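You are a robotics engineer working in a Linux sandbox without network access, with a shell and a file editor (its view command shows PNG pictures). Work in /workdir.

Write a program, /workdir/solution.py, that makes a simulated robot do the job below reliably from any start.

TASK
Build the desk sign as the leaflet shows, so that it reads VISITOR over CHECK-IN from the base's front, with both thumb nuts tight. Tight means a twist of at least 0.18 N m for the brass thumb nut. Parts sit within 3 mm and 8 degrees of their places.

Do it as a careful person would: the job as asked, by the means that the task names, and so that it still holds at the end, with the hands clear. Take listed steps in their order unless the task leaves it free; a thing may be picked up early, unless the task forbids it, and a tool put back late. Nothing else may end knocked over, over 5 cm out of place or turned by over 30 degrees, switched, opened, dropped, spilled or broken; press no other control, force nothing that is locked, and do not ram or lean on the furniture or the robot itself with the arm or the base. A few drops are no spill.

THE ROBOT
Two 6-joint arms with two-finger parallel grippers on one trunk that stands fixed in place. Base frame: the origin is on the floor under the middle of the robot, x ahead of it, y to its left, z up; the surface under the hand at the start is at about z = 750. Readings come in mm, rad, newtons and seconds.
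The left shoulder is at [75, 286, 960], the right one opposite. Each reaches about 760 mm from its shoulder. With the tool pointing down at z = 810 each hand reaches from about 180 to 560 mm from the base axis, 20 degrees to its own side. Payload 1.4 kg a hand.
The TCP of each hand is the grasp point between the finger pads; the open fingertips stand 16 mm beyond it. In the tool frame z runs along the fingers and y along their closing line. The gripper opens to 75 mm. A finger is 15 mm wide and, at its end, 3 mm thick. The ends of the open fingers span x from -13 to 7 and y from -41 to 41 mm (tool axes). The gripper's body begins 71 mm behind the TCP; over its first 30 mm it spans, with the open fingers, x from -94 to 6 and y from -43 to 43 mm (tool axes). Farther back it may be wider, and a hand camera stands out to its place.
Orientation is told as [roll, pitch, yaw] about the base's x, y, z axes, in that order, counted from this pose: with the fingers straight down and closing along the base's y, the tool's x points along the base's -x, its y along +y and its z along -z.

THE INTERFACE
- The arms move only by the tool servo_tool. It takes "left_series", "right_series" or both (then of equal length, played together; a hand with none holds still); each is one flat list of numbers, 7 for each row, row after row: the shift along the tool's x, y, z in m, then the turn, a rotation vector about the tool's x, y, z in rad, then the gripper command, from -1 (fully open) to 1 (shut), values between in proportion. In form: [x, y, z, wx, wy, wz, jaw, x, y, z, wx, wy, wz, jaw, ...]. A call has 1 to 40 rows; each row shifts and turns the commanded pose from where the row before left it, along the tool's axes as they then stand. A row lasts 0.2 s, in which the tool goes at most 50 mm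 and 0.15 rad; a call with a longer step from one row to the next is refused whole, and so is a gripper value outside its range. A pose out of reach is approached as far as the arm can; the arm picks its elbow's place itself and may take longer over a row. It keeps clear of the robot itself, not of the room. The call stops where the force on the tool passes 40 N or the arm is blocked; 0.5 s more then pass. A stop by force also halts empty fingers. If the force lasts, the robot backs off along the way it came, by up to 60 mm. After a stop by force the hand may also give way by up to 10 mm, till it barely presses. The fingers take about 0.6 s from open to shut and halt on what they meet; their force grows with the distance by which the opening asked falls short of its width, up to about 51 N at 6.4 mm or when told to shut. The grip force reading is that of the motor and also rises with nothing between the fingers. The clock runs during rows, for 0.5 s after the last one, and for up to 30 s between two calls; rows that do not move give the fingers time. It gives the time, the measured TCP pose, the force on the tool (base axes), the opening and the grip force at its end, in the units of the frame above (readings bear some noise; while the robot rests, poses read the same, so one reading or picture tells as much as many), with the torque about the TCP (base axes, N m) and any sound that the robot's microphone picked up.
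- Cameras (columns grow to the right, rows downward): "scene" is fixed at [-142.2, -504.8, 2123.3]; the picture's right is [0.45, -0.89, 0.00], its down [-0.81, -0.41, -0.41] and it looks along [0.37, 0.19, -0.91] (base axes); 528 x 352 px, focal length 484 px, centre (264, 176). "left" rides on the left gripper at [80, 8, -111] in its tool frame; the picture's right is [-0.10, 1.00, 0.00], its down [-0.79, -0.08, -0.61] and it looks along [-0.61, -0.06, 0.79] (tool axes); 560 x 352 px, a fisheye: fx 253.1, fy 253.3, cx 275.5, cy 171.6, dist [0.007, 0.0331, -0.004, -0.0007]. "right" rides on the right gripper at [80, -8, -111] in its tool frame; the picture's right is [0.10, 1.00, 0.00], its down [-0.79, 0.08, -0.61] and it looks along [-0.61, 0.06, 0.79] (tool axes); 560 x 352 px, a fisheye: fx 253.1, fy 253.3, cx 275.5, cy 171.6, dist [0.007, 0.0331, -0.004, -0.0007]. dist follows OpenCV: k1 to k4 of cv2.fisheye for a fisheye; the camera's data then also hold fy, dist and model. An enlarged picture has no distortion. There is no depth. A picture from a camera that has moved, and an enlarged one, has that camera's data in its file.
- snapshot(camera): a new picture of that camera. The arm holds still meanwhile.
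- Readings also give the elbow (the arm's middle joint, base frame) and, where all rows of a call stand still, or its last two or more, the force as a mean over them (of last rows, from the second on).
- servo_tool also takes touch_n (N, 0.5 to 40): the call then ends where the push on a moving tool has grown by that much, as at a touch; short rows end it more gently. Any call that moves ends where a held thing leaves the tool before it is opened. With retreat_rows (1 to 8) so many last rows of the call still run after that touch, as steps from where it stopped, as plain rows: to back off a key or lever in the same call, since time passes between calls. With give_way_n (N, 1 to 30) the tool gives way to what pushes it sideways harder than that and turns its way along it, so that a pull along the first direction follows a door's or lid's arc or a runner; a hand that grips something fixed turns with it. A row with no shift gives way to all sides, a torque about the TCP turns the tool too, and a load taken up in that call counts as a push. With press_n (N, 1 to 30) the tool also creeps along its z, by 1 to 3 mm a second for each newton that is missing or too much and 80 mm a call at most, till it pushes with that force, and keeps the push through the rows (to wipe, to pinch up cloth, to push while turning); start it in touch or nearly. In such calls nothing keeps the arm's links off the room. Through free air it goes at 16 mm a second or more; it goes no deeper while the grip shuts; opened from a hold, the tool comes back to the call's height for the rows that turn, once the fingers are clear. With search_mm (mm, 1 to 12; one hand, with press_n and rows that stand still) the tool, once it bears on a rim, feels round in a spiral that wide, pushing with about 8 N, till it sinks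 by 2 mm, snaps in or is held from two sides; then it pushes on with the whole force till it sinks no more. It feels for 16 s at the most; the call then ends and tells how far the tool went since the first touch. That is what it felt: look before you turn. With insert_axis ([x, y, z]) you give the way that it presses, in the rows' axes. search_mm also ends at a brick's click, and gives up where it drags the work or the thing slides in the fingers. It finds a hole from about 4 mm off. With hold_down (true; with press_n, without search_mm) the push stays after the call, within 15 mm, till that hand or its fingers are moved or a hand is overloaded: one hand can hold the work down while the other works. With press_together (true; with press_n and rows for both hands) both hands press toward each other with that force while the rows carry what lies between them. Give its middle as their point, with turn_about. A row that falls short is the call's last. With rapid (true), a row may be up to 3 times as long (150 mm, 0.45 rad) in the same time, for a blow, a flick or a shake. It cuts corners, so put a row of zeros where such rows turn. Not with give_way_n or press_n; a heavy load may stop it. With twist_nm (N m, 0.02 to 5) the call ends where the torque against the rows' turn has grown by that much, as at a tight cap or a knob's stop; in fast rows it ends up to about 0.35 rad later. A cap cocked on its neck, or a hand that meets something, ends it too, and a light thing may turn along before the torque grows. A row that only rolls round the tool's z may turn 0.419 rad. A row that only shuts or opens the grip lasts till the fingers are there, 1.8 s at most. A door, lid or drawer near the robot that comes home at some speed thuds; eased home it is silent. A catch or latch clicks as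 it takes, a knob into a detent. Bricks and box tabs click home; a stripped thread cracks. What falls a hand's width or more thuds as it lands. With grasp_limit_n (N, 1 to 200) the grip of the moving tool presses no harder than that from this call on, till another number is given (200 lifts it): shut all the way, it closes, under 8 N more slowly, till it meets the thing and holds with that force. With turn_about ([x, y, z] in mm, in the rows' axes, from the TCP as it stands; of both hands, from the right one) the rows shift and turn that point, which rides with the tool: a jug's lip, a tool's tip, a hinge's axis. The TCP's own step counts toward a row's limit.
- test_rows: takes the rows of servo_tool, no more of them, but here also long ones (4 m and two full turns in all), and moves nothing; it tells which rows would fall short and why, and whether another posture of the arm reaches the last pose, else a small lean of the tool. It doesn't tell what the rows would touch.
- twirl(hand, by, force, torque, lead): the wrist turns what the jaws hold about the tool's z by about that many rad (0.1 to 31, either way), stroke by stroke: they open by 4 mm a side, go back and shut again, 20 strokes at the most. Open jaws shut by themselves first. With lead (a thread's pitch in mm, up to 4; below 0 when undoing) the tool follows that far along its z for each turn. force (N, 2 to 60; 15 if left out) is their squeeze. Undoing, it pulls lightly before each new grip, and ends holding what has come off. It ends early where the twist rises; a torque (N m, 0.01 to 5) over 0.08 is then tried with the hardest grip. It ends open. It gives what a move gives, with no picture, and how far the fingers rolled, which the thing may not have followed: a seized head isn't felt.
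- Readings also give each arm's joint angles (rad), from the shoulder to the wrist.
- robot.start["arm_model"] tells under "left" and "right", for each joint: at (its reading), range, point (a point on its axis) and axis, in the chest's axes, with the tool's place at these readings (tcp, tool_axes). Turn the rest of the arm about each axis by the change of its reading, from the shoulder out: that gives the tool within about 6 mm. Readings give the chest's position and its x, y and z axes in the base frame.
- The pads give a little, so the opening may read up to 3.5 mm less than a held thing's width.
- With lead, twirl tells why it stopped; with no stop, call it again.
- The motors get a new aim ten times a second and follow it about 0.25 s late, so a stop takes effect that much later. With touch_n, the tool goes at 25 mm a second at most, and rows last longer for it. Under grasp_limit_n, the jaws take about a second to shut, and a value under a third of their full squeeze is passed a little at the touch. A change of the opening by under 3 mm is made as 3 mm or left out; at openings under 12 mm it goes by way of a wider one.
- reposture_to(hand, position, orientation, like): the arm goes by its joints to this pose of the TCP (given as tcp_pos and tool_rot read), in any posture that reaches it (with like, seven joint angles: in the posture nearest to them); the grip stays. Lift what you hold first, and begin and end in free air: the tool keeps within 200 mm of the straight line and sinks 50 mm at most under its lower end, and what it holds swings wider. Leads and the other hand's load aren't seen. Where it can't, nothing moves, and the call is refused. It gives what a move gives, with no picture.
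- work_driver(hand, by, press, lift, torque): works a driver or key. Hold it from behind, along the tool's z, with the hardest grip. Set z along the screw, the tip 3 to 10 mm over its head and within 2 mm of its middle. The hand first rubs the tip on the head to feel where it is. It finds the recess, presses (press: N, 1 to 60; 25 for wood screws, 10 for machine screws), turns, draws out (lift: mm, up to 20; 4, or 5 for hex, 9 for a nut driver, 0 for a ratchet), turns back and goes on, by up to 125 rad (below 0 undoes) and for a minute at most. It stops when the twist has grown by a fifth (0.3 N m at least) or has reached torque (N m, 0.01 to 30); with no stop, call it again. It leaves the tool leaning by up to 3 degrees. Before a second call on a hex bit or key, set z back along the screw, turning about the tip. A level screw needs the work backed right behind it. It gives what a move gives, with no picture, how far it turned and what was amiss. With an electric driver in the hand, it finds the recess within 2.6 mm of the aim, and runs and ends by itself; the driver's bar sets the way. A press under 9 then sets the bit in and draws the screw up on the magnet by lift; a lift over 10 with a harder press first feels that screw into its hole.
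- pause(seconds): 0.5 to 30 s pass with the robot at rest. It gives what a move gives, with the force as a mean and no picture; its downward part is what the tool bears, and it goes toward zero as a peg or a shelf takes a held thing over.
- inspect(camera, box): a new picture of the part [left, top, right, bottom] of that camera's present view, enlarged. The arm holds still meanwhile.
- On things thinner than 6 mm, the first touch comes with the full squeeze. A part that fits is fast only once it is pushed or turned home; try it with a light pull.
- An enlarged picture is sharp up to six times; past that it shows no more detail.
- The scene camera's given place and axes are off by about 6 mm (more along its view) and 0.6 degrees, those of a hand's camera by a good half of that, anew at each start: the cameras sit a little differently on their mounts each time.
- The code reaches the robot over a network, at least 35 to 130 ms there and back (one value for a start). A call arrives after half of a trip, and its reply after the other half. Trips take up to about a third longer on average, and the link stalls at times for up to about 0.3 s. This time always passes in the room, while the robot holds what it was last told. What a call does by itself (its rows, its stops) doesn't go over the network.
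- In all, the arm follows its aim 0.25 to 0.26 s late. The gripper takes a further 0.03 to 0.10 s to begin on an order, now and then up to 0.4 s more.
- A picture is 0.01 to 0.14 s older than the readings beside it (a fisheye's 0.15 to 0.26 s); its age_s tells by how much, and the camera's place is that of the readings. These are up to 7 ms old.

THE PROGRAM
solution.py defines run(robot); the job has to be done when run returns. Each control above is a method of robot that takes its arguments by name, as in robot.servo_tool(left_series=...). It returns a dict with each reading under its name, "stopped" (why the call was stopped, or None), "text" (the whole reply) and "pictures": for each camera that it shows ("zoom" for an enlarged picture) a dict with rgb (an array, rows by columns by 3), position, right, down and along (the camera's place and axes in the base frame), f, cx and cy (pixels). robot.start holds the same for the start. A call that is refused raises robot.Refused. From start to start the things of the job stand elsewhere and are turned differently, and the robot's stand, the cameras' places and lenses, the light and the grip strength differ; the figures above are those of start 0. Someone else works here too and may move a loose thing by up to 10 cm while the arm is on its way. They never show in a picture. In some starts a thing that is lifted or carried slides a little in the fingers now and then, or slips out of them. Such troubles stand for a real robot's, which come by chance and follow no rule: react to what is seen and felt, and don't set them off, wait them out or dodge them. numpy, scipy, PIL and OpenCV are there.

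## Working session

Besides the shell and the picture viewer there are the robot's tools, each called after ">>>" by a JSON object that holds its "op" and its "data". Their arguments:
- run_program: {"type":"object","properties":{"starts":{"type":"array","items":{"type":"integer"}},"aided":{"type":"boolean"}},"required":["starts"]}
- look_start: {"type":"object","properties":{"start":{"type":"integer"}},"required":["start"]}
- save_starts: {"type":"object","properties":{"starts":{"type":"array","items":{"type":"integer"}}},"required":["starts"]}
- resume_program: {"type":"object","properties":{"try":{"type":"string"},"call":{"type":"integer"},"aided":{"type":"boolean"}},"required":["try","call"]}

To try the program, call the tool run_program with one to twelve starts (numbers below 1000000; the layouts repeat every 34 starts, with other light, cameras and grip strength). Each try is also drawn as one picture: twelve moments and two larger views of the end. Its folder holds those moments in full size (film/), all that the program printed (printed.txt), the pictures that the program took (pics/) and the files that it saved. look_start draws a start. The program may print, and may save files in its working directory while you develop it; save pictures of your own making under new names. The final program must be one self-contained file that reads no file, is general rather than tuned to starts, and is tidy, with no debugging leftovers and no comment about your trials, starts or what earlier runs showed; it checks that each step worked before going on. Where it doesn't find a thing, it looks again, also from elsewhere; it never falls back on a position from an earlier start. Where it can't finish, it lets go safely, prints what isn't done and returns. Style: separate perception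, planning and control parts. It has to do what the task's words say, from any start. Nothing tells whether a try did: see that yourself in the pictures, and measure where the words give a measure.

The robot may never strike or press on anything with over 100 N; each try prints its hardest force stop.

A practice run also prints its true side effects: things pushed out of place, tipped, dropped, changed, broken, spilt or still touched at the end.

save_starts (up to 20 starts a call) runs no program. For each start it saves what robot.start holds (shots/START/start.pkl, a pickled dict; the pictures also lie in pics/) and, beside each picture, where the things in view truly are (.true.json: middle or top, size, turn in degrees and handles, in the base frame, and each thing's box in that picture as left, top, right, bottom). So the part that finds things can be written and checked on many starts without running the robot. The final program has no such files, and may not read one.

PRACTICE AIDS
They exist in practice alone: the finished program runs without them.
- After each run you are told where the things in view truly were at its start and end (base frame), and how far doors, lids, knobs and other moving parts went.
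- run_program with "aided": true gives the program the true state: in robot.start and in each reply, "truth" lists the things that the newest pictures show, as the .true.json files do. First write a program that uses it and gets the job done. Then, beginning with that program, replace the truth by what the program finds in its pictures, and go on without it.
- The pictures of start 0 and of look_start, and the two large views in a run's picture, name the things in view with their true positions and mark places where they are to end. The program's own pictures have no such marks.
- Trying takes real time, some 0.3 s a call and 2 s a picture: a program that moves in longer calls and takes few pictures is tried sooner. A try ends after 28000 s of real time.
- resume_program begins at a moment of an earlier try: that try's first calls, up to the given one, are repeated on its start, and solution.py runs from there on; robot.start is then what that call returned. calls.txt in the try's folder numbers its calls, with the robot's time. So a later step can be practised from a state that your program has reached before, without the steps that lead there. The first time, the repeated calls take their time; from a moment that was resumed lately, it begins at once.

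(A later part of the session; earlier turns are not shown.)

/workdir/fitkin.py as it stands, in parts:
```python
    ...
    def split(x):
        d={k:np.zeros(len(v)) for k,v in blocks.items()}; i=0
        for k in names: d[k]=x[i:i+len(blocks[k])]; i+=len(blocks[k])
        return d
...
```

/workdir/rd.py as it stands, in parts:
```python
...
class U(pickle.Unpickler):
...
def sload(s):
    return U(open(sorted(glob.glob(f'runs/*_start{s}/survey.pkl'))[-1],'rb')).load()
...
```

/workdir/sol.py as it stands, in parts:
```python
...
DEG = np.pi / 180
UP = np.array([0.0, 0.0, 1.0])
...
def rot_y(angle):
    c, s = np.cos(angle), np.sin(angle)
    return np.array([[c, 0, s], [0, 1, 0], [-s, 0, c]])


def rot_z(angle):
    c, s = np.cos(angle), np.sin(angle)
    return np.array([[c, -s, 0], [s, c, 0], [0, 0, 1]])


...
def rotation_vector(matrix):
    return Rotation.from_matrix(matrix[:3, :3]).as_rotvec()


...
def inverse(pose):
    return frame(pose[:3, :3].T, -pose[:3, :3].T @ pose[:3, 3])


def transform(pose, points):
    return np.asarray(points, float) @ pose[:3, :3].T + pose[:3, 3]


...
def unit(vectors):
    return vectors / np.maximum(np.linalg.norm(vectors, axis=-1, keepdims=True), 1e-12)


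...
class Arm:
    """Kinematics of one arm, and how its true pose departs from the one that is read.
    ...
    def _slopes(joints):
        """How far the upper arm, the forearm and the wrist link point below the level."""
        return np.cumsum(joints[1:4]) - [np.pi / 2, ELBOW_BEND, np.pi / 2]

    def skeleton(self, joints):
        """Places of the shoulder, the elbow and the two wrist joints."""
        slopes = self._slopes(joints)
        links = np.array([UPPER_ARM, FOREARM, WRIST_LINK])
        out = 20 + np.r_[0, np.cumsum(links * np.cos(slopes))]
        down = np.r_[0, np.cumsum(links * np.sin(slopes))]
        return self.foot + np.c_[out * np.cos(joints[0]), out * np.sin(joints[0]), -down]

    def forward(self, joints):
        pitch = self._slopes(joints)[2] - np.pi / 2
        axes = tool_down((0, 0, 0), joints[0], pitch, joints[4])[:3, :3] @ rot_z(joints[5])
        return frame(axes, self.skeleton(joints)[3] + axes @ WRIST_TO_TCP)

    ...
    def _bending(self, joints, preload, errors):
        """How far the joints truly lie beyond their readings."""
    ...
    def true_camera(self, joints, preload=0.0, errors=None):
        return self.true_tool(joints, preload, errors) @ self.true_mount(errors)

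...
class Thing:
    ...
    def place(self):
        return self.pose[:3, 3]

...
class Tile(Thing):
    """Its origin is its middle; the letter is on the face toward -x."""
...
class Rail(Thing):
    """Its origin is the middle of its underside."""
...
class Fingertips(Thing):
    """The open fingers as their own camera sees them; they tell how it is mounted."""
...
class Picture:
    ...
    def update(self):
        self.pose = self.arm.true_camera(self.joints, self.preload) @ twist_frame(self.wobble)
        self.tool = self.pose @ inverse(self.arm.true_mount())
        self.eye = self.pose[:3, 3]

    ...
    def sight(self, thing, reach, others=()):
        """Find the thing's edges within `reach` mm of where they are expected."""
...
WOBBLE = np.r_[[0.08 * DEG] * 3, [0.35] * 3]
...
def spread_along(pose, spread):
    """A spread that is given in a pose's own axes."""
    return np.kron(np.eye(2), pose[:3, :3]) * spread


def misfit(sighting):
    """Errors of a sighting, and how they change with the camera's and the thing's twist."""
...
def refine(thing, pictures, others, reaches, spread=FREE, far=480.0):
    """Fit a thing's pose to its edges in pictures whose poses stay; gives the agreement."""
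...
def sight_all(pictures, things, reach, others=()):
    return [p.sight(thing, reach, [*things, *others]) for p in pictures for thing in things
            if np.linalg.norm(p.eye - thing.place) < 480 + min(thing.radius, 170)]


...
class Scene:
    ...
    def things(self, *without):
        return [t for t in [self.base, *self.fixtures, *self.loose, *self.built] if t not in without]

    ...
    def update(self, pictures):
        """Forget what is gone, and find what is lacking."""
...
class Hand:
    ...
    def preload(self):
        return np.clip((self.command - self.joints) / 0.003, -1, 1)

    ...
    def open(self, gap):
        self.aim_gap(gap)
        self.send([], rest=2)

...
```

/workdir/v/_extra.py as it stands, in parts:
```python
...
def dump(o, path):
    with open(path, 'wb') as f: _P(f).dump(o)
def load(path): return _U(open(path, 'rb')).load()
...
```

```bash
cd /workdir; head -c 1500 runs/022_start1/calls.txt; cat > q5.py <<'E'
from rd import *
s=int(sys.argv[1]); D=sload(s); sc=D['scene']
for t,pose,pics in D['studies']: t.pose=pose
L=[(t,p) for t,pose,p in D['reads']]+[(t,p) for t,pose,pics in D['studies'] for p in pics]
last=None
for t,p in L:
    if not isinstance(t,Tile): continue
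    seen=Tile(t.pose)
    sp=spread_along(p.pose,np.r_[[1e-4]*3,8,8,.01])
    f=refine(seen,[p],sc.things(t),(8,5,3,2),sp,900)
    d=(p.pose[:3,:3].T@(seen.place-t.place))[:2]
    # image motion of the thing per degree of each joint
    J=[]
    for k in range(6):
        c=p.arm.true_camera(p.joints+np.eye(6)[k]*DEG,p.preload); l0=transform(inverse(p.pose),t.place); l=transform(inverse(c),t.place)
        J.append((l/l[2]*l0[2]-l0)[:2])
    J=np.array(J); a=J[0]@d/(J[0]@J[0])
    print(p.arm.side[0],t.place.round(),f'fit {f:.2f} d',d.round(1),f'az {a:.2f} total {a+p.arm.errors[25]/DEG*p.preload[0]:.2f} rest',(d-a*J[0]).round(1),'q',(p.joints/DEG).round(1),'pre',p.preload.round(1))
E
python q5.py 1; python q5.py 17
```

```text
1 2.6 s servo_tool
2 6.2 s servo_tool
3 6.3 s snapshot
4 8.5 s servo_tool
5 8.5 s snapshot
6 10.7 s servo_tool
7 10.8 s snapshot
8 13.4 s servo_tool
9 13.4 s snapshot
10 16.4 s servo_tool
11 16.5 s snapshot
12 18.6 s servo_tool
13 18.7 s snapshot
14 20.9 s servo_tool
15 20.9 s snapshot
16 23.3 s servo_tool
17 23.4 s snapshot
18 26.4 s servo_tool
19 26.4 s snapshot
20 29.6 s servo_tool
21 32.6 s servo_tool
22 32.7 s snapshot
23 34.9 s servo_tool
24 34.9 s snapshot
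25 38.6 s servo_tool
26 38.7 s snapshot
27 41.0 s servo_tool
28 41.1 s snapshot
29 43.3 s servo_tool
30 43.3 s snapshot
31 45.5 s servo_tool
32 45.6 s snapshot
33 48.7 s servo_tool
34 48.8 s snapshot
35 52.3 s servo_tool
36 52.4 s snapshot
37 54.8 s servo_tool
38 54.8 s snapshot
39 57.2 s servo_tool
40 57.3 s snapshot
41 59.9 s servo_tool
42 59.9 s snapshot
43 62.1 s servo_tool
44 62.2 s snapshot
45 64.3 s servo_tool
46 64.4 s snapshot
47 97.4 s servo_tool
48 97.5 s inspect
49 97.6 s inspect
50 97.7 s inspect
51 104.8 s servo_tool
52 104.9 s inspect
53 105.0 s inspect
54 114.8 s servo_tool
55 116.0 s servo_tool
56 116.1 s inspect
57 116.2 s inspect
58 122.1 s servo_tool
59 122.2 s inspect
60 127.2 s servo_tool
61 127.3 s inspect
62 131.2 s servo_tool
63 131.2 s inspect
64 135.4 s servo_tool
65 135.5 s inspect
66 139.6 s servo_tool
67 139.6 s inspect
68 143.7 s servo_tool
69 143.8 s inspect
70 150.1 s servo_tool
71 150.1 s inspect
72 152.6 s servo_tool
73 152.6 s inspect
74 158.3 s servo_tool
75 158.4 s inspect
76 161r [ 293. -289.  774.] fit 0.89 d [-1.6 -0.1] az 0.27 total 0.32 rest [-1.  -0.8] q [ 24.6 -17.5 129.7  43.4  -0.6  71.3] pre [-1.  -1.   1.  -1.   1.   0.2]
r [599.  66. 774.] fit 0.86 d [-2.6 -0.5] az 0.09 total 0.15 rest [-1.9 -1.4] q [ 24.6 -17.5 129.7  43.4  -0.6  71.3] pre [-1.  -1.   1.  -1.   1.   0.1]
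r [ 282. -503.  774.] fit 0.96 d [-3.4 -0. ] az 0.51 total 0.57 rest [-0.2 -0.8] q [ 24.6 -17.5 129.7  43.4  -0.6  71.3] pre [-1.  -1.   1.  -1.   1.   0.1]
r [407. 199. 763.] fit 0.67 d [1.2 1.9] az -0.14 total -0.20 rest [1.6 0.5] q [  59.7   62.3   37.4   80.8    0.6 -108.3] pre [ 1.  1. -1.  1.  1. -1.]
r [321. 131. 774.] fit 0.85 d [1.  1.4] az -0.09 total -0.15 rest [1.3 0.8] q [  59.7   62.3   37.3   80.8    0.6 -108.3] pre [ 1.  1. -1.  1.  1. -1.]
r [ 277. -649.  774.] fit 0.90 d [-2.  -0.5] az 0.22 total 0.28 rest [-0.6 -1.2] q [-12.3  15.   97.4  42.3  -1.   72. ] pre [-1.  1.  1. -1. -1.  1.]
r [ 677. -469.  760.] fit 0.34 d [ 0.2 -0.3] az -0.03 total 0.03 rest [-0. -0.] q [-12.3  14.9  97.5  42.3  -1.   72. ] pre [-1.  1.  1. -1. -1.  1.]
r [369. 252. 774.] fit 0.94 d [-3.3 -0.1] az 0.27 total 0.22 rest [-0.7 -1.4] q [61.  44.9 68.3 40.6  0.9 36.1] pre [ 0.9  1.   1.  -1.   1.  -1. ]
r [280.  32. 774.] fit 0.89 d [ 2.5 -1.4] az 0.27 total 0.25 rest [2.2 0.3] q [ 59.4  61.7  39.   79.6  -0.3 -71.8] pre [ 0.3  1.  -1.   1.  -1.  -1. ]
r [672. 104. 774.] fit 0.68 d [1.8 5.8] az -0.55 total -0.56 rest [2.1 0.1] q [  23.6   47.3   67.5   41.2    0.1 -108.1] pre [ 0.3 -1.   1.  -1.   1.  -1. ]
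r [407. 199. 763.] fit 0.69 d [ 2.7 -1.4] az 0.21 total 0.15 rest [2.  0.7] q [  60.1   60.    41.1   78.2    0.4 -108.5] pre [ 1.  1. -1.  1.  1. -1.]
r [407. 199. 763.] fit 0.70 d [-1.4  0. ] az 0.13 total 0.15 rest [-0.   0.2] q [60.2 47.  68.2 40.5 -0.7  0.1] pre [-0.4 -1.   1.  -1.  -1.   1. ]
r [407. 199. 763.] fit 0.87 d [-0.7  3. ] az 0.36 total 0.37 rest [-0.2 -0. ] q [ 60.1  61.1  38.4  79.7  -0.2 108.2] pre [-0.2  1.  -1.   1.   1.   1. ]
r [ 611. -464.  774.] fit 0.86 d [1.2 1.7] az -0.16 total -0.15 rest [-0.2  0.2] q [ -0.6  61.5  38.7  80.   -0.2 -35.9] pre [-0.2 -1.   1.  -1.   1.  -1. ]
r [ 611. -464.  774.] fit 0.52 d [2.3 1.8] az -0.24 total -0.25 rest [ 2.2 -0.1] q [ -23.8   43.    73.6   63.7    0.2 -107.9] pre [ 0.2 -1.   1.  -1.   1.  -1. ]
r [456.  97. 778.] fit 0.97 d [ 1.7 -0.7] az 0.14 total 0.09 rest [1.2 0.5] q [  48.8   58.8   41.7   78.3    0.1 -108.5] pre [ 0.9 -1.   1.  -1.  -1.  -1. ]
r [456.  97. 778.] fit 0.98 d [1.6 0.3] az -0.12 total -0.17 rest [ 0.6 -0.6] q [ 59.4  63.2  38.1  80.4   0.3 -35.6] pre [ 0.9  1.  -1.   1.   1.   1. ]
r [456.  97. 778.] fit 0.82 d [-1.9  3.1] az 0.33 total 0.38 rest [-2.6  0.7] q [ 48.5  46.6  68.4  40.5  -0.3 108.1] pre [-0.8 -1.   1.  -1.  -1.   1. ]
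r [ 530. -558.  778.] fit 0.78 d [3.  2.2] az -0.39 total -0.35 rest [ 0.5 -0.5] q [-24.7  45.9  70.3  40.2   0.6 -35.6] pre [-0.8 -1.   1.   1.   1.  -1. ]
r [ 530. -558.  778.] fit 0.70 d [0.9 3. ] az -0.23 total -0.22 rest [2.  1.2] q [ -24.1   61.8   37.4   80.1    0.4 -108.3] pre [-0.1  1.  -1.   1.  -1.  -1. ]
r [ 530. -558.  778.] fit 0.66 d [ 0.9 -0.2] az -0.11 total -0.05 rest [0.1 0.2] q [-23.9  46.5  68.2  40.2   0.   35.9] pre [-1. -1.  1. -1. -1.  1.]
r [672. 104. 774.] fit 0.56 d [-1.1  2.9] az 0.21 total 0.17 rest [0.3 0.1] q [24.6 46.2 50.6 58.9 -0.5 72.3] pre [ 0.6 -1.  -0.8  1.  -1.   1. ]
r [672. 104. 774.] fit 0.73 d [5.1 2.2] az -0.18 total -0.19 rest [5.3 0.4] q [  23.9   45.9   67.8   41.2    0.2 -108.1] pre [ 0.2  1.   1.  -1.   1.  -1. ]
l [672. 104. 774.] fit 0.86 d [-5.7 -0.4] az -0.09 total 0.17 rest [-5.6  0.7] q [-24.   62.3  36.2  81.4  -0.3 108.3] pre [-1.  -0.6  1.  -1.   1.   1. ]
l [532. 149. 778.] fit 0.61 d [-2.4  1.1] az -0.05 total -0.30 rest [-2.2  1.4] q [-23.8  62.4  37.8  80.6   0.1 108.2] pre [ 1. -1.  1. -1.  1.  1.]
l [532. 149. 778.] fit 0.51 d [ 1.5 -3.2] az -0.41 total -0.15 rest [-0.6 -0.4] q [-23.9  47.5  67.7  40.7  -0.7  36.2] pre [-1. -1.  1. -1. -1. -1.]
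l [532. 149. 778.] fit 0.99 d [ 4.  -0.1] az -0.44 total -0.18 rest [ 1.1 -1.8] q [-24.   46.2  68.7  40.2   0.4 -36.1] pre [-1. -1.  1. -1.  1. -1.]
r [ 677. -469.  760.] fit 0.22 d [-8.6  1.9] az 0.16 total 0.15 rest [-8.6 -0.1] q [-24.   61.9  38.9  80.1   0.2 108. ] pre [ 0.2  1.   1.   0.3 -1.   1. ]
r [ 677. -469.  760.] fit 0.00 d [0. 0.] az 0.00 total 0.04 rest [0. 0.] q [-35.8  45.9  51.   58.   -0.2   0.2] pre [-0.7 -1.   1.  -1.  -1.  -1. ]
r [ 454. -505.  778.] fit 0.82 d [-2.3 -1. ] az 0.19 total 0.17 rest [-1.3 -1.8] q [-24.4  46.   67.6  41.2   0.1  35.8] pre [ 0.3  1.   1.  -1.   1.   1. ]
r [ 454. -505.  778.] fit 0.69 d [ 2.6 -0.3] az -0.34 total -0.28 rest [ 0.  -0.3] q [-35.7  32.5  91.6  30.7  -0.2   0.3] pre [-1. -1.  1. -1. -1. -1.]
r [ 454. -505.  778.] fit 0.87 d [3.4 2. ] az -0.07 total -0.13 rest [3.6 1.5] q [-24.4  45.5  69.9  39.7   0.1 -72.1] pre [ 1.  1. -1.  1.  1. -1.]
r [ 223. -551.  774.] fit 0.58 d [-1.7 -0.6] az 0.29 total 0.39 rest [ 0.  -0.1] q [-35.5 -11.3 144.3  22.7  -0.3   0. ] pre [-1.  1.  1. -1.  1.  1.]
r [ 533. -360.  774.] fit 0.75 d [ 1.1 -0. ] az -0.12 total -0.02 rest [0.  0.2] q [-35.5 -11.3 144.3  22.7  -0.2   0.1] pre [-1.  1.  1. -1.  1.  1.]
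r [610. 215. 774.] fit 0.81 d [1.1 5.8] az 0.27 total 0.21 rest [3.4 3.6] q [59.6 33.6 91.  31.8  0.7 71.9] pre [ 0.7 -1.   1.  -1.   1.   1. ]
r [393. 154. 779.] fit 0.65 d [-1.3  2.5] az 0.34 total 0.28 rest [0.2 0.1] q [59.7 33.6 91.  31.8  0.7 71.9] pre [ 0.7 -1.   1.  -1.   1.   1. ]
l [332. 282. 774.] fit 0.83 d [-2.   0.2] az -0.28 total -0.27 rest [-1.   1.1] q [-12.4  41.1  73.6  64.4  -1.6 107.7] pre [ 0.1  1.  -1.  -1.  -1.   1. ]
l [316. 330. 774.] fit 0.80 d [-2.3  0.3] az -0.32 total -0.32 rest [-0.9  1.3] q [-12.4  41.1  73.6  64.4  -1.6 107.8] pre [ 0.  1. -1. -1. -1.  1.]
l [610. 215. 774.] fit 0.67 d [-1.7  0.2] az 0.01 total 0.01 rest [-1.7  0.1] q [-12.4  41.1  73.7  64.4  -1.6 107.8] pre [ 0.  1. -1. -1. -1.  1.]
l [207. -71. 774.] fit 0.73 d [ 2.1 -0.6] az -0.35 total -0.32 rest [0.3 0.5] q [-60.4  33.2  91.4  31.7   0.3  35.8] pre [ 0.5  1.   1.  -1.   1.  -1. ]
l [612. 114. 774.] fit 0.55 d [0.7 2.3] az -0.28 total -0.27 rest [-0.4  0.2] q [-23.7  45.5  68.4  39.8  -0.1 -72. ] pre [ 0.2  1.  -1.   1.  -1.  -1. ]
r [ 262. -613.  774.] fit 0.62 d [-2.3  1.7] az 0.17 total 0.27 rest [-2.5  0.8] q [-59.7  46.6  72.7  80.5   1.7 107.7] pre [-1.  1. -1.  1.  1.  1.]
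r [ 368. -629.  774.] fit 0.68 d [-1.1  0. ] az 0.12 total 0.02 rest [-0.4 -0.5] q [-47.8  32.5  92.   30.7  -0.3  36.2] pre [ 1. -1.  1. -1. -1. -1.]
r [ 368. -629.  774.] fit 0.76 d [0.7 1.8] az -0.24 total -0.14 rest [-0.6  0.7] q [-48.   32.5  91.7  31.2  -0.  -35.9] pre [-1. -1. -1.  1.  1. -1.]
r [ 368. -629.  774.] fit 0.73 d [1.8 1.9] az -0.02 total -0.08 rest [1.9 1.8] q [ -35.8   60.6   39.1   79.7    0.3 -108.2] pre [ 0.6  1.  -1.   1.   1.  -1. ]
r [ 478. -509.  778.] fit 0.58 d [ 1.9 -0.1] az -0.01 total -0.07 rest [ 1.9 -0.2] q [-23.7  61.2  39.   78.1  -0.7 -72.3] pre [ 0.7  1.  -1.  -1.  -1.   1. ]
r [ 478. -509.  778.] fit 0.81 d [-1.3 -0.4] az 0.16 total 0.24 rest [ 0.  -0.3] q [-24.2  62.1  38.6  80.6  -0.1   0.3] pre [-0.8  1.  -1.   1.   1.   1. ]
r [ 478. -509.  778.] fit 0.57 d [-2.7  2.8] az 0.55 total 0.51 rest [-2.1 -0.4] q [-23.9  47.1  74.1  79.9   0.2 108.2] pre [ 0.4 -1.   1.  -1.   1.   1. ]
r [ 572. -492.  774.] fit 0.93 d [-1.5  2.1] az 0.22 total 0.17 rest [-1.7  0.2] q [-23.9  42.   74.6  63.6  -0.3 108.2] pre [ 0.5 -1.   1.  -1.  -1.   1. ]
r [ 572. -492.  774.] fit 0.76 d [-1.3 -0.6] az 0.13 total 0.19 rest [-0.  -0.6] q [-24.1  45.6  68.1  41.1  -0.   -0. ] pre [-0.6  1.  -1.  -1.   1.  -1. ]
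r [ 572. -492.  774.] fit 0.69 d [2.5 2.1] az -0.19 total -0.20 rest [2.9 0.7] q [ -23.8   61.5   38.8   79.3    0.1 -108. ] pre [ 0.1  1.  -1.   1.   1.  -1. ]
r [394. 102. 779.] fit 0.69 d [-0.4  0.9] az 0.08 total 0.04 rest [0.3 0.3] q [36.2 61.9 39.7 79.  -0.  36. ] pre [ 0.4 -1.   1.  -1.  -1.   1. ]
r [394. 102. 779.] fit 0.86 d [-1.1  1.1] az 0.18 total 0.12 rest [0.2 0.4] q [60.1 46.7 67.2 41.6 -0.4 36.5] pre [ 0.7 -1.   1.  -1.  -1.   1. ]
r [394. 102. 779.] fit 0.64 d [ 1.3 -1.3] az 0.02 total 0.02 rest [ 1.4 -1.2] q [ 35.7  62.6  36.3  80.7   0.3 -72.8] pre [ 0.1 -1.   1.  -1.   1.  -1. ]
r [467. 208. 779.] fit 0.60 d [0.9 2.6] az -0.15 total -0.15 rest [1.7 0.7] q [  60.1   47.1   67.2   41.1   -0.  -107.7] pre [ 0. -1.  1. -1. -1. -1.]
r [467. 208. 779.] fit 0.87 d [ 1.7 -0.6] az -0.11 total -0.18 rest [ 0.3 -1. ] q [72.  44.4 53.7 56.5 -0.6 -0.1] pre [ 0.8 -1.  -1.   1.  -1.   1. ]
l [467. 208. 779.] fit 0.86 d [2.6 0.8] az -0.34 total -0.40 rest [-0.1  0.3] q [-0.  32.  90.9 31.9 -0.5 -0.6] pre [-0.8  1.  -1.  -1.  -1.  -1. ]
l [ 403. -457.  778.] fit 0.69 d [-3.2  1. ] az 0.10 total 0.17 rest [-3.1 -0.4] q [-60.2  44.3  54.5  56.4   0.6 108.2] pre [ 1.  1. -1.  1.  1.  1.]
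l [ 403. -457.  778.] fit 0.71 d [3.6 0.7] az -0.11 total -0.18 rest [ 3.1 -0.9] q [ -71.6   29.6   79.    47.7    0.1 -108. ] pre [-0.9 -1.   1.  -1.  -1.  -1. ]
r [ 403. -457.  778.] fit 0.62 d [-1.3  1. ] az 0.21 total 0.15 rest [0.1 0.8] q [-36.   42.9  73.8  63.8   0.1   0. ] pre [ 0.6  1.  -1.  -1.  -1.   1. ]
```

```bash
cd /workdir; cat tcal.py | head -80; cat sv.py; cat o2.py
```

```text
"""calibration pinned to the truth"""
from off import *
def truecal(s):
    arms,pics,zoom=survey(s); tiles=[]; rails=[]
    for t in truth(s):
        if 'tile' in t['name'] and t['tilt']==0:
            q=Tile(frame(rot_z((t['yaw']+90)*DEG),t['centre'])@shift(.5,0,0)); q.name=t['name']; tiles.append(q)
            if t['centre'][2]>777: q.sunk_to=762.5
        elif 'rail' in t['name']:
            rails.append(Rail(frame(rot_z((t['yaw']+90)*DEG),(*t['centre'][:2],764)),'slot' in t['name']))
    C=np.array([q.place for q in tiles])
    for side,arm in arms.items():
        P=pics[side]; align_roughly(arm,P)
        X=np.concatenate([p.on_level(tile_spots(p),774) for p in P]); best=None
        for a in np.arange(-7,7.1,.5)*DEG:
            R=shift(*arm.foot)@frame(rot_z(a))@shift(*-arm.foot); Y=transform(R,X)
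            D=(C[None]-Y[:,None]).reshape(-1,3); D=D[np.linalg.norm(D,axis=1)<45]; D[:,2]=0
            if not len(D): continue
            sc=np.exp(-((D[:,None]-D)**2).sum(-1)/32).sum(1)
            if best is None or sc.max()>best[0]: best=sc.max(),shift(*D[sc.argmax()])@R
        move_arm(arm,P,best[1])
        for reach in (8,6,4,3,2):
            adjust(sight_all(P,tiles,reach),{},[arm],tolerance=max(1.5,reach),rounds=3)
    allp=pics['right']+pics['left']
    loose={q:(q.pose,np.r_[1e-5,1e-5,.4*DEG,.35,.35,.05]) for q in tiles}
    for reach in (2,2):
        S=sight_all(allp,tiles,reach); adjust(S,loose,list(arms.values()))
    base=find_base(pics['right']); 
    B=refine(base,allp,tiles,(8,5,3,2),np.r_[ON_LEVEL[:5],10.],650)
    for r in rails: refine(r,allp,tiles+[base],(3,2),np.r_[ON_LEVEL[:5],10.],650)
    print(s,round(agreement(S),2),round(agreement(B),2),base.place,[round(r.place[2],1) for r in rails],*[(a.errors/Arm.SPREAD)[12:18].round(1) for a in arms.values()],flush=True)
    for p in allp: p.masks={}
    for z in zoom.values(): z.update()
    pickle.dump((arms,pics,zoom,base,rails,tiles),open(f'/tmp/true{s}.pkl','wb'))
if __name__=='__main__':
    for s in map(int,sys.argv[1:]): truecal(s)
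import pickle,glob,numpy as np,cv2
def load(s):
    f=sorted(glob.glob(f'/workdir/runs/00[78]_start{s}/data.pkl'))[-1]
    return pickle.load(open(f,'rb'))
if __name__=='__main__':
    import sys
    from mont import mont
    d=load(int(sys.argv[1])); tags=sys.argv[2].split(',')
    mont([p['rgb'][...,::-1] for t in tags for p in d['pics'] if p['tag']==t],'v/a.png',int(sys.argv[3]),float(sys.argv[4]))
from pl import *
def wire(im,p,t,col,k):
    for s in t.solids:
        c=transform(t.pose,s.corners); 
        if len(c)>16: continue
        h=ConvexHull(s.corners)
        for i,(a,n) in enumerate(zip(h.simplices,h.neighbors)):
            for j in range(3):
                if np.abs(h.equations[i]-h.equations[n[j]]).max()>1e-3:
                    e=np.delete(a,j); P=np.linspace(c[e[0]],c[e[1]],30); ok=((P-p.eye)@p.pose[:3,2])>20
                    uv=p.project(P[ok])*k
                    if len(uv)>1: cv2.polylines(im,[uv.round().astype('i4')],False,col,1,cv2.LINE_AA)
ims=[]
for s,pt in eval(sys.argv[1]):
    C=U(open(f'cal/cal{s}.pkl','rb')).load(); pics=sum(C['pics'].values(),[]); P=np.r_[pt,775.]
    ok=[p for p in pics if p.shows('open',P[None])[0][0]]
    ok.sort(key=lambda p:np.linalg.norm(p.eye-P))
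    for p in ok[:2]:
        k=3; im=cv2.resize((255*(p.rgb[...,::-1]/255.)**.8).astype('u1'),None,fx=k,fy=k,interpolation=cv2.INTER_CUBIC)
        for t in [C['leaflet'],C['stand']]: wire(im,p,t,(0,255,0),k)
        u,v=(p.project(P[None])[0]*k).astype(int); cv2.circle(im,(u,v),3,(0,0,255),-1); u=np.clip(u,320,im.shape[1]-320); v=np.clip(v,240,im.shape[0]-240)
        im=im[v-240:v+240,u-320:u+320].copy(); cv2.putText(im,str(s),(5,20),0,.7,(0,255,255),2); ims.append(im)
mont(ims,'v/a.png',2,1.0)
```

```bash
cd /workdir; ls -la /tmp/true*.pkl | head -30; ls /tmp/*.py 2>/dev/null; cat t1.py | head -60
```

```text
-rw-r--r-- 1 agent agent 14969960 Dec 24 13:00 /tmp/true0.pkl
-rw-r--r-- 1 agent agent 14972788 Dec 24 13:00 /tmp/true1.pkl
-rw-r--r-- 1 agent agent 14972788 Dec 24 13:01 /tmp/true10.pkl
-rw-r--r-- 1 agent agent 14973004 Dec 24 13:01 /tmp/true11.pkl
-rw-r--r-- 1 agent agent 14972788 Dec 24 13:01 /tmp/true12.pkl
-rw-r--r-- 1 agent agent 14973004 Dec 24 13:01 /tmp/true13.pkl
-rw-r--r-- 1 agent agent 14973004 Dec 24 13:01 /tmp/true14.pkl
-rw-r--r-- 1 agent agent 14972788 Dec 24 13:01 /tmp/true15.pkl
-rw-r--r-- 1 agent agent 14973004 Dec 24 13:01 /tmp/true16.pkl
-rw-r--r-- 1 agent agent 14973004 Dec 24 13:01 /tmp/true17.pkl
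-rw-r--r-- 1 agent agent 14973004 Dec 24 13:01 /tmp/true18.pkl
-rw-r--r-- 1 agent agent 14972788 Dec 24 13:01 /tmp/true19.pkl
-rw-r--r-- 1 agent agent 14973004 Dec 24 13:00 /tmp/true2.pkl
-rw-r--r-- 1 agent agent 14973004 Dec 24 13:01 /tmp/true20.pkl
-rw-r--r-- 1 agent agent 14973004 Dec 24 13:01 /tmp/true21.pkl
-rw-r--r-- 1 agent agent 14973004 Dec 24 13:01 /tmp/true22.pkl
-rw-r--r-- 1 agent agent 14973004 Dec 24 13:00 /tmp/true3.pkl
-rw-r--r-- 1 agent agent 14973004 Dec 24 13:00 /tmp/true4.pkl
-rw-r--r-- 1 agent agent 14973004 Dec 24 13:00 /tmp/true5.pkl
-rw-r--r-- 1 agent agent 14973004 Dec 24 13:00 /tmp/true6.pkl
-rw-r--r-- 1 agent agent 14971482 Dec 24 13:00 /tmp/true7.pkl
-rw-r--r-- 1 agent agent 14973004 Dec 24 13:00 /tmp/true8.pkl
-rw-r--r-- 1 agent agent 14972788 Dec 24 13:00 /tmp/true9.pkl
/tmp/o.py
from off import *
def calib(s,v=True):
    arms,pics,zoom=survey(s); t=time.time(); allp=pics['right']+pics['left']; T=[]
    def tick(): T.append(round(time.time()-t-sum(T),1))
    C={k:calibrate_arm(arms[k],pics[k]) for k in ('right','left')}; B={k:c[1] for k,c in C.items()}; F=[c[0] for c in C.values()]; tick()
    if None in B.values(): print(s,'no base',B); return
    base=B['right']; move_arm(arms['left'],pics['left'],base.pose@inverse(B['left'].pose))
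    trays=find_trays(allp); tick(); leaf=find_leaflet(allp,base); tick(); oth=trays+[leaf]*(leaf is not None)
    rails=find_rails(allp,base); tick(); tiles=find_loose(Tile,allp,[base]+oth+rails); tick()
    things=[base]+rails+tiles
    for reach in (3,2):
        S=sight_all(allp,things,reach,oth)
        adjust(F+S,{q:resting(q) for q in things},list(arms.values()))
    tick(); nuts=find_loose(Nut,allp,things+oth); tick()
    st=Stand(np.eye(4)); sf=refine(st,allp,[],(20,10,5,3),ON_LEVEL,1500)
    ag=lambda q:round(agreement([x for x in S if x.thing is q]),2)
    rel=lambda q:(lambda M:(round(M[0,3]),round(M[1,3]),round(heading(M[:3,0])/DEG)))(inverse(base.pose)@q.pose)
    # compare with the truth after a rigid alignment
    tr=[x for x in truth(s) if 'tile' in x['name']]; X=np.array([x['centre'] for x in tr]); Y=np.array([q.place for q in tiles]); j=np.linalg.norm(X[:,None]-Y,axis=2).argmin(1)
    ok=np.linalg.norm(X-Y[j],axis=1)<30; a=X[ok,0]+1j*X[ok,1]; b=Y[j[ok],0]+1j*Y[j[ok],1]; r=((a-a.mean())*(b-b.mean()).conj()).sum(); r/=abs(r)
    e=abs((b-b.mean())*r-(a-a.mean())); ez=Y[j[ok],2]-X[ok,2]
    print(s,'base',[round(b.fit,2) for b in B.values()],ag(base),'rails',[(int(r.slotted),ag(r),round(r.place[2])) for r in rails],len(tiles),np.sort([ag(q) for q in tiles])[:2],'miss',(~ok).sum(),'err',e.max().round(1),abs(ez).max().round(1),'tilt',[round(np.arccos(abs(q.pose[2,2]))/DEG) for q in tiles if abs(q.pose[2,2])<.998],
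      'nuts',[(round(n.fit,2),round(n.place[2]),round(np.arccos(min(1,n.pose[2,2]))/DEG)) for n in nuts],[rel(q) for q in oth],round(sf,2),flush=True)
    if v:
        print(T)
        for q in tiles: print(q.place,q.pose[2,:3],round(q.fit,2),ag(q))
    return dict(arms=arms,pics=pics,base=base,rails=rails,tiles=tiles,nuts=nuts,trays=trays,leaflet=leaf,stand=st)
if __name__=='__main__':
    for s in map(int,sys.argv[1:]):
        r=calib(s,len(sys.argv)==2)
        if r:
            for p in r['pics']['left']+r['pics']['right']: p.masks={}
            pickle.dump(r,open(f'/tmp/cal{s}.pkl','wb'))
```

```bash
cd /workdir; cat > k1.py <<'E'
from rd import *
out=[]
for s in range(23):
    arms,pics,zoom,base,rails,tiles=U(open(f'/tmp/true{s}.pkl','rb')).load()
    rails=[Rail(r.pose,r.slotted) for r in rails]
    things=[base,*rails,*tiles]
    for side,arm in arms.items():
        P=pics[side]; rec=[]
        for p in P:
            S=[x for x in sight_all([p],things,2.5) if len(x.points)]
            for it in range(3):
                H=np.zeros((6,6)); g=np.zeros(6)
                for x in S:
                    e,J,_=misfit(x); W=J.T/(1+(e/1.5)**2); H+=W@J; g+=W@e
                p.wobble=p.wobble-np.linalg.solve(H+np.diag(1/(10*WOBBLE)**2),g+p.wobble/(10*WOBBLE)**2); p.update()
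            rec.append(dict(q=p.joints,pre=p.preload,pose=p.pose,H=H,n=sum(len(x.points) for x in S)))
        q=copy.copy(P[0]); q.rgb=np.sort([p.rgb for p in P],axis=0)[-2]; e0=arm.errors.copy()
        for reach in (9,5,2.5,1.5):
            q.update(); sg=q.sight(Fingertips(q),reach)
            for it in range(3):
                e,J,_=misfit(sg); W=J.T/(1+(e/max(1.5,2*reach))**2); Hf=W@J; sp=Arm.SPREAD[Arm.MOUNT]
                arm.errors[Arm.MOUNT]-=np.linalg.solve(Hf+np.diag(1/(3*sp)**2),W@e+arm.errors[Arm.MOUNT]/(3*sp)**2); q.update()
        out.append(dict(s=s,side=side,mount=arm.mount,errors=e0,rec=rec,Hf=Hf,mf=arm.errors[Arm.MOUNT].copy()))
    print(s,[r['n'] for r in rec],flush=True)
pickle.dump(out,open('v/k1.pkl','wb'))
E
time python k1.py
```

```text
0 [194, 113, 151, 688, 473, 899, 398, 251, 164]
1 [151, 63, 124, 837, 356, 794, 832, 319, 128]
2 [112, 60, 106, 738, 434, 647, 553, 270, 85]
3 [66, 71, 146, 736, 436, 954, 750, 303, 102]
4 [153, 107, 147, 791, 500, 803, 632, 306, 192]
5 [636, 175, 148, 855, 622, 940, 693, 399, 175]
6 [223, 147, 146, 678, 415, 841, 451, 262, 152]
7 [58, 0, 43, 829, 305, 615, 642, 251, 0]
8 [58, 57, 78, 670, 369, 762, 513, 203, 81]
9 [197, 203, 142, 725, 400, 807, 560, 387, 235]
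10 [164, 76, 164, 817, 387, 877, 720, 254, 141]
11 [595, 148, 304, 696, 549, 784, 764, 534, 244]
12 [171, 51, 70, 571, 522, 836, 376, 163, 113]
13 [167, 178, 188, 659, 490, 961, 655, 318, 247]
14 [236, 175, 117, 674, 453, 931, 537, 361, 170]
15 [634, 210, 220, 695, 544, 937, 532, 346, 266]
16 [502, 125, 256, 737, 572, 817, 626, 406, 129]
17 [502, 84, 283, 717, 440, 836, 687, 357, 207]
18 [137, 38, 180, 849, 366, 802, 708, 269, 126]
19 [469, 157, 199, 596, 394, 691, 496, 266, 162]
20 [497, 113, 201, 768, 524, 815, 668, 362, 205]
21 [153, 58, 45, 781, 384, 737, 525, 208, 26]
22 [161, 99, 117, 794, 427, 842, 697, 268, 197]
real	0m19.290s
user	0m18.810s
sys	0m0.301s
```

```bash
cd /workdir; cat > k2.py <<'E'
from rd import *
D=pickle.load(open('v/k1.pkl','rb'))
def fk_parts(arm,q):
    sk=arm.skeleton(q); T=arm.forward(q); az=q[0]
    side=np.array([-np.sin(az),np.cos(az),0]); pitch=arm._slopes(q)[2]-np.pi/2
    roll_axis=rot_z(az)@rot_y(pitch)@np.array([1.,0,0])
    axes=[UP,side,side,side,roll_axis,T[:3,2]]; org=[arm.foot,sk[0],sk[1],sk[2],sk[3],sk[3]]
    return sk,T,axes,org
def terms(arm,q,pre):
    """name -> twist of the camera in its own axes per unit"""
    sk,T,axes,org=fk_parts(arm,q); C=T@arm.mount
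    def tw(a,o): return np.r_[C[:3,:3].T@a,C[:3,:3].T@np.cross(a,C[:3,3]-o)]
    J=[tw(a,o)*DEG for a,o in zip(axes,org)]
    out={}
    sl=arm._slopes(q); up,fo,ha=np.cos(sl)*[1,1,np.cos(q[4])]; sw=np.sin(sl[2])*np.sin(q[4])
    for k in range(6): out[f'off{k}']=J[k]; out[f'play{k}']=J[k]*pre[k]; out[f'gain{k}']=J[k]*(q[k]-[0,.2,1.6,1.3,0,0][k])
    for k in range(3):
        out[f'footr{k}']=tw(np.eye(3)[k],arm.foot)*DEG; out[f'foott{k}']=np.r_[0,0,0,C[k,:3]]
        out[f'mr{k}']=np.eye(6)[k]*DEG; out[f'mt{k}']=np.eye(6)[3+k]
        out[f'toolr{k}']=tw(T[:3,k],sk[3])*DEG; out[f'toolt{k}']=np.r_[0,0,0,C[:3,:3].T@T[:3,k]]
    for n,(k,v) in dict(s1u=(1,up),s1f=(1,fo),s1h=(1,ha),s2f=(2,fo),s2h=(2,ha),s3h=(3,ha),s4=(4,sw)).items(): out[n]=J[k]*v
    for k in (1,2,3,4,5): out[f'x{k}']=J[k]*(axes[k]@np.cross(T[:3,0],-UP))
    out['l3']=J[3]*np.cos(sl[2])
    for k in range(3): out[f'len{k}']=np.r_[0,0,0,C[:3,:3].T@unit(sk[k+1]-sk[k])]
    radial=np.cross(axes[1],UP)
    out['twist0']=tw(radial,sk[0])*DEG; out['lat']=np.r_[0,0,0,C[:3,:3].T@axes[1]]; out['rad']=np.r_[0,0,0,C[:3,:3].T@radial]
    out['twist1']=tw(unit(sk[1]-sk[0]),sk[1])*DEG; out['twist2']=tw(unit(sk[2]-sk[1]),sk[2])*DEG; out['twist3']=tw(unit(sk[3]-sk[2]),sk[3])*DEG
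    for k in range(6):
        out[f'sin{k}']=J[k]*np.sin(q[k]); out[f'cos{k}']=J[k]*np.cos(q[k])
    return out
ARMS=[]
for d in D:
    arm=Arm(d['side'],d['mount']); arm.errors=d['errors']; e=d['errors']
    th={}
    for k in range(6): th[f'off{k}']=e[k]/DEG; th[f'play{k}']=e[25+k]/DEG
    for k in range(3): th[f'footr{k}']=e[6+k]/DEG; th[f'foott{k}']=e[9+k]; th[f'mr{k}']=e[12+k]/DEG; th[f'mt{k}']=e[15+k]
    for n,v in zip('s1u s1f s1h s2f s2h s3h s4'.split(),e[18:25]): th[n]=v/DEG
    obs=[]
    for r in d['rec']:
        if r['n']<20: continue
        m=inverse(arm.true_camera(r['q'],r['pre']))@r['pose']; t=np.r_[rotation_vector(m),m[:3,3]]
        T=terms(arm,r['q']+arm._bending(r['q'],r['pre'],e),r['pre'])
        obs.append((T,t+sum(T[n]*v for n,v in th.items()),np.linalg.inv(r['H']+np.diag(1/(30*WOBBLE)**2))))
    T={n:v*(n[:2] in('mr','mt')) for n,v in T.items()}
    ARMS.append((d['s'],d['side'],obs,(T,d['mf'],4*np.linalg.inv(d['Hf']+np.diag(1/(30*WOBBLE)**2)))))
BASE={**{f'off{k}':2. for k in range(6)},**{f'play{k}':.1 for k in range(6)},**{f'footr{k}':.6 for k in range(3)},**{f'foott{k}':6. for k in range(3)},**{f'mr{k}':.25 for k in range(3)},**{f'mt{k}':3. for k in range(3)},**{n:.8 for n in 's1u s1f s1h s2f s2h s3h s4'.split()}}
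from scipy.linalg import block_diag
def em(prior,iters=25,scale=4.,v=False):
    names=list(prior); sd=np.array([prior[n] for n in names]); mu=np.zeros(len(names)); wob=WOBBLE.copy(); jw=np.full(6,.05)
    X=[np.concatenate([np.array([T[n] for n in names]).T for T,_,_ in [*obs,f]]) for _,_,obs,f in ARMS]; Y=[np.concatenate([y for _,y,_ in [*obs,f]]) for _,_,obs,f in ARMS]
    JJ=[[np.array([T[f'off{k}'] for k in range(6)]).T for T,_,_ in obs] for _,_,obs,f in ARMS]
    for it in range(iters):
        M=[];V=[];ll=0;W=[];WJ=[]; A=np.eye(len(mu))*1e-2; b=np.zeros(len(mu)); Ks=[]
        for (s,side,obs,f),x,y,jj in zip(ARMS,X,Y,JJ):
            N=block_diag(*[scale*c+np.diag(wob**2)+(j*jw**2)@j.T for (_,_,c),j in zip(obs,jj)],f[2]); K=np.linalg.inv(N+(x*sd**2)@x.T); Ks.append(K)
            A+=x.T@K@x; b+=x.T@K@y
        mu=np.linalg.solve(A,b); num=np.zeros(len(mu)+12); den=num.copy()
        for (s,side,obs,f),x,y,jj,K in zip(ARMS,X,Y,JJ,Ks):
            r=y-x@mu; a=K@r; ll+=-.5*r@a+.5*np.linalg.slogdet(K)[1]; M.append(mu+sd**2*(x.T@a))
            num[:-12]+=(x.T@a)**2; den[:-12]+=np.einsum('ij,ij->j',x,K@x)
            for i,j in enumerate(jj):
                ai=a[6*i:6*i+6]; Ki=K[6*i:6*i+6,6*i:6*i+6]
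                num[-12:-6]+=ai**2; den[-12:-6]+=np.diag(Ki); num[-6:]+=(j.T@ai)**2; den[-6:]+=np.diag(j.T@Ki@j)
        f_=np.sqrt(num/den); sd*=f_[:-12]; wob*=f_[-12:-6]; jw*=f_[-6:]
    return ll,dict(zip(names,zip(mu.round(2),np.sqrt(np.diag(np.linalg.inv(A))).round(2),sd.round(2)))),np.r_[wob[:3]/DEG,wob[3:]].round(2),jw.round(3),np.array(M)
if __name__=='__main__':
    l0,h,w,jw,_=em(BASE); print(l0,h,w,jw)
    for ex in ['x1','x2','x3','x4','x5','l3','x3 x4','toolr0 toolr1','toolt0 toolt1 toolt2','len0 len1 len2','twist0','twist1','twist2','twist3','lat','rad',*[f'gain{k}' for k in range(6)],*[f'sin{k} cos{k}' for k in range(6)]]:
        l,h,w,jw,_=em({**BASE,**{n:.3 for n in ex.split()}},12); print(ex,round(l-l0,1),{n:h[n] for n in ex.split()},w,jw,flush=True)
E
time python k2.py
```

```text
7136.791636461156 {'off0': (-0.02, 7.07, 0.37), 'off1': (4.99, 2.34, 0.28), 'off2': (-3.9, 2.3, 0.46), 'off3': (-0.33, 0.35, 2.17), 'off4': (0.16, 0.23, 1.53), 'off5': (-0.71, 0.33, 2.22), 'play0': (-0.16, 0.01, 0.0), 'play1': (-0.04, 0.01, 0.0), 'play2': (-0.01, 0.01, 0.0), 'play3': (-0.05, 0.01, 0.02), 'play4': (-0.11, 0.01, 0.0), 'play5': (-0.08, 0.01, 0.01), 'footr0': (0.1, 0.03, 0.19), 'footr1': (-0.97, 0.05, 0.36), 'footr2': (-0.02, 7.07, 0.11), 'foott0': (-2.49, 1.53, 10.52), 'foott1': (0.89, 0.45, 2.99), 'foott2': (0.72, 0.62, 1.15), 'mr0': (0.02, 0.03, 0.22), 'mr1': (-0.06, 0.04, 0.25), 'mr2': (-0.01, 0.04, 0.16), 'mt0': (0.0, 0.29, 1.87), 'mt1': (-0.19, 0.32, 2.13), 'mt2': (-0.29, 0.62, 4.2), 's1u': (0.3, 0.03, 0.04), 's1f': (-4.4, 2.35, 0.08), 's1h': (-0.44, 0.11, 0.0), 's2f': (3.8, 2.32, 0.12), 's2h': (0.81, 0.16, 0.0), 's3h': (0.21, 0.12, 0.16), 's4': (-0.82, 0.07, 0.25)} [0.04 0.02 0.02 0.58 0.64 0.39] [0.09 0.   0.01 0.05 0.04 0.01]
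x1 4.0 {'x1': (-0.04, 0.01, 0.0)} [0.04 0.03 0.03 0.58 0.58 0.38] [0.09 0.01 0.01 0.04 0.03 0.02]
x2 9.0 {'x2': (-0.05, 0.01, 0.0)} [0.04 0.03 0.03 0.59 0.56 0.39] [0.09 0.01 0.01 0.04 0.03 0.01]
x3 -3.1 {'x3': (-0.02, 0.01, 0.02)} [0.04 0.03 0.03 0.58 0.6  0.4 ] [0.09 0.01 0.01 0.04 0.03 0.01]
x4 18.5 {'x4': (-0.06, 0.02, 0.11)} [0.05 0.04 0.04 0.54 0.51 0.37] [0.08 0.01 0.02 0.06 0.03 0.02]
x5 7.8 {'x5': (0.15, 0.03, 0.06)} [0.04 0.03 0.03 0.59 0.62 0.39] [0.09 0.01 0.01 0.04 0.03 0.01]
l3 1.3 {'l3': (9.22, 2.93, 0.07)} [0.04 0.03 0.03 0.57 0.63 0.39] [0.09 0.01 0.01 0.04 0.03 0.02]
x3 x4 50.1 {'x3': (-0.12, 0.03, 0.14), 'x4': (-0.13, 0.03, 0.18)} [0.04 0.04 0.04 0.56 0.41 0.38] [0.08 0.01 0.02 0.05 0.03 0.02]
toolr0 toolr1 154.8 {'toolr0': (-0.07, 0.03, 0.17), 'toolr1': (0.15, 0.04, 0.25)} [0.04 0.04 0.04 0.33 0.39 0.34] [0.08 0.01 0.02 0.04 0.03 0.02]
toolt0 toolt1 toolt2 282.0 {'toolt0': (0.52, 0.13, 0.87), 'toolt1': (0.25, 0.09, 0.55), 'toolt2': (-3.42, 0.33, 0.01)} [0.04 0.03 0.05 0.28 0.35 0.25] [0.08 0.02 0.02 0.04 0.03 0.02]
len0 len1 len2 28.1 {'len0': (1.39, 0.17, 0.5), 'len1': (-0.09, 0.19, 0.01), 'len2': (-1.23, 0.95, 0.01)} [0.05 0.03 0.03 0.46 0.63 0.42] [0.09 0.01 0.01 0.04 0.04 0.01]
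twist0 4.4 {'twist0': (0.11, 0.03, 0.01)} [0.04 0.03 0.03 0.58 0.63 0.39] [0.09 0.01 0.01 0.04 0.03 0.01]
twist1 0.6 {'twist1': (0.08, 0.03, 0.06)} [0.04 0.03 0.03 0.57 0.62 0.4 ] [0.09 0.01 0.01 0.04 0.03 0.01]
twist2 -1.2 {'twist2': (0.1, 0.04, 0.0)} [0.04 0.03 0.03 0.57 0.61 0.41] [0.09 0.01 0.01 0.04 0.03 0.01]
twist3 -2.3 {'twist3': (0.13, 0.06, 0.07)} [0.04 0.03 0.03 0.56 0.62 0.4 ] [0.09 0.01 0.01 0.04 0.03 0.01]
lat -4.0 {'lat': (-0.05, 0.14, 0.01)} [0.04 0.03 0.03 0.58 0.62 0.4 ] [0.09 0.01 0.01 0.04 0.03 0.01]
rad -1.9 {'rad': (-0.44, 0.19, 0.01)} [0.04 0.03 0.03 0.57 0.61 0.39] [0.09 0.01 0.01 0.04 0.03 0.01]
gain0 -0.5 {'gain0': (-0.01, 0.01, 0.04)} [0.04 0.03 0.03 0.58 0.62 0.4 ] [0.09 0.01 0.01 0.04 0.03 0.01]
gain1 4.6 {'gain1': (-3.19, 0.72, 0.02)} [0.04 0.03 0.03 0.57 0.58 0.43] [0.09 0.01 0.01 0.04 0.03 0.02]
gain2 32.2 {'gain2': (0.31, 0.03, 0.06)} [0.04 0.03 0.03 0.46 0.64 0.44] [0.09 0.01 0.01 0.04 0.04 0.01]
gain3 5.8 {'gain3': (-0.49, 0.11, 0.08)} [0.04 0.03 0.03 0.57 0.61 0.41] [0.09 0.01 0.01 0.04 0.03 0.01]
gain4 -2.6 {'gain4': (-6.31, 3.27, 0.07)} [0.04 0.03 0.03 0.58 0.61 0.4 ] [0.09 0.01 0.01 0.04 0.03 0.01]
gain5 9.6 {'gain5': (-0.02, 0.0, 0.0)} [0.04 0.03 0.03 0.58 0.63 0.41] [0.08 0.01 0.01 0.04 0.03 0.01]
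sin0 cos0 19.5 {'sin0': (-0.04, 0.01, 0.03), 'cos0': (0.25, 0.04, 0.02)} [0.04 0.03 0.03 0.57 0.63 0.39] [0.09 0.01 0.01 0.04 0.03 0.01]
sin1 cos1 0.7 {'sin1': (0.17, 7.07, 0.02), 'cos1': (0.41, 0.11, 0.2)} [0.04 0.03 0.03 0.57 0.56 0.41] [0.09 0.01 0.01 0.04 0.04 0.01]
sin2 cos2 40.8 {'sin2': (0.32, 0.1, 0.26), 'cos2': (-0.35, 0.03, 0.05)} [0.04 0.03 0.03 0.46 0.58 0.46] [0.09 0.01 0.01 0.04 0.04 0.01]
sin3 cos3 17.8 {'sin3': (2.72, 0.55, 0.05), 'cos3': (1.5, 0.22, 0.07)} [0.04 0.03 0.03 0.57 0.6  0.43] [0.09 0.01 0.01 0.04 0.03 0.02]
sin4 cos4 0.3 {'sin4': (-10.96, 3.7, 0.06), 'cos4': (0.24, 0.49, 0.09)} [0.04 0.03 0.03 0.57 0.61 0.41] [0.09 0.01 0.01 0.04 0.03 0.01]
sin5 cos5 22.8 {'sin5': (-0.04, 0.01, 0.0), 'cos5': (0.04, 0.01, 0.02)} [0.04 0.03 0.02 0.59 0.64 0.41] [0.08 0.01 0.01 0.04 0.03 0.01]
real	0m8.897s
user	0m8.840s
sys	0m0.053s
```

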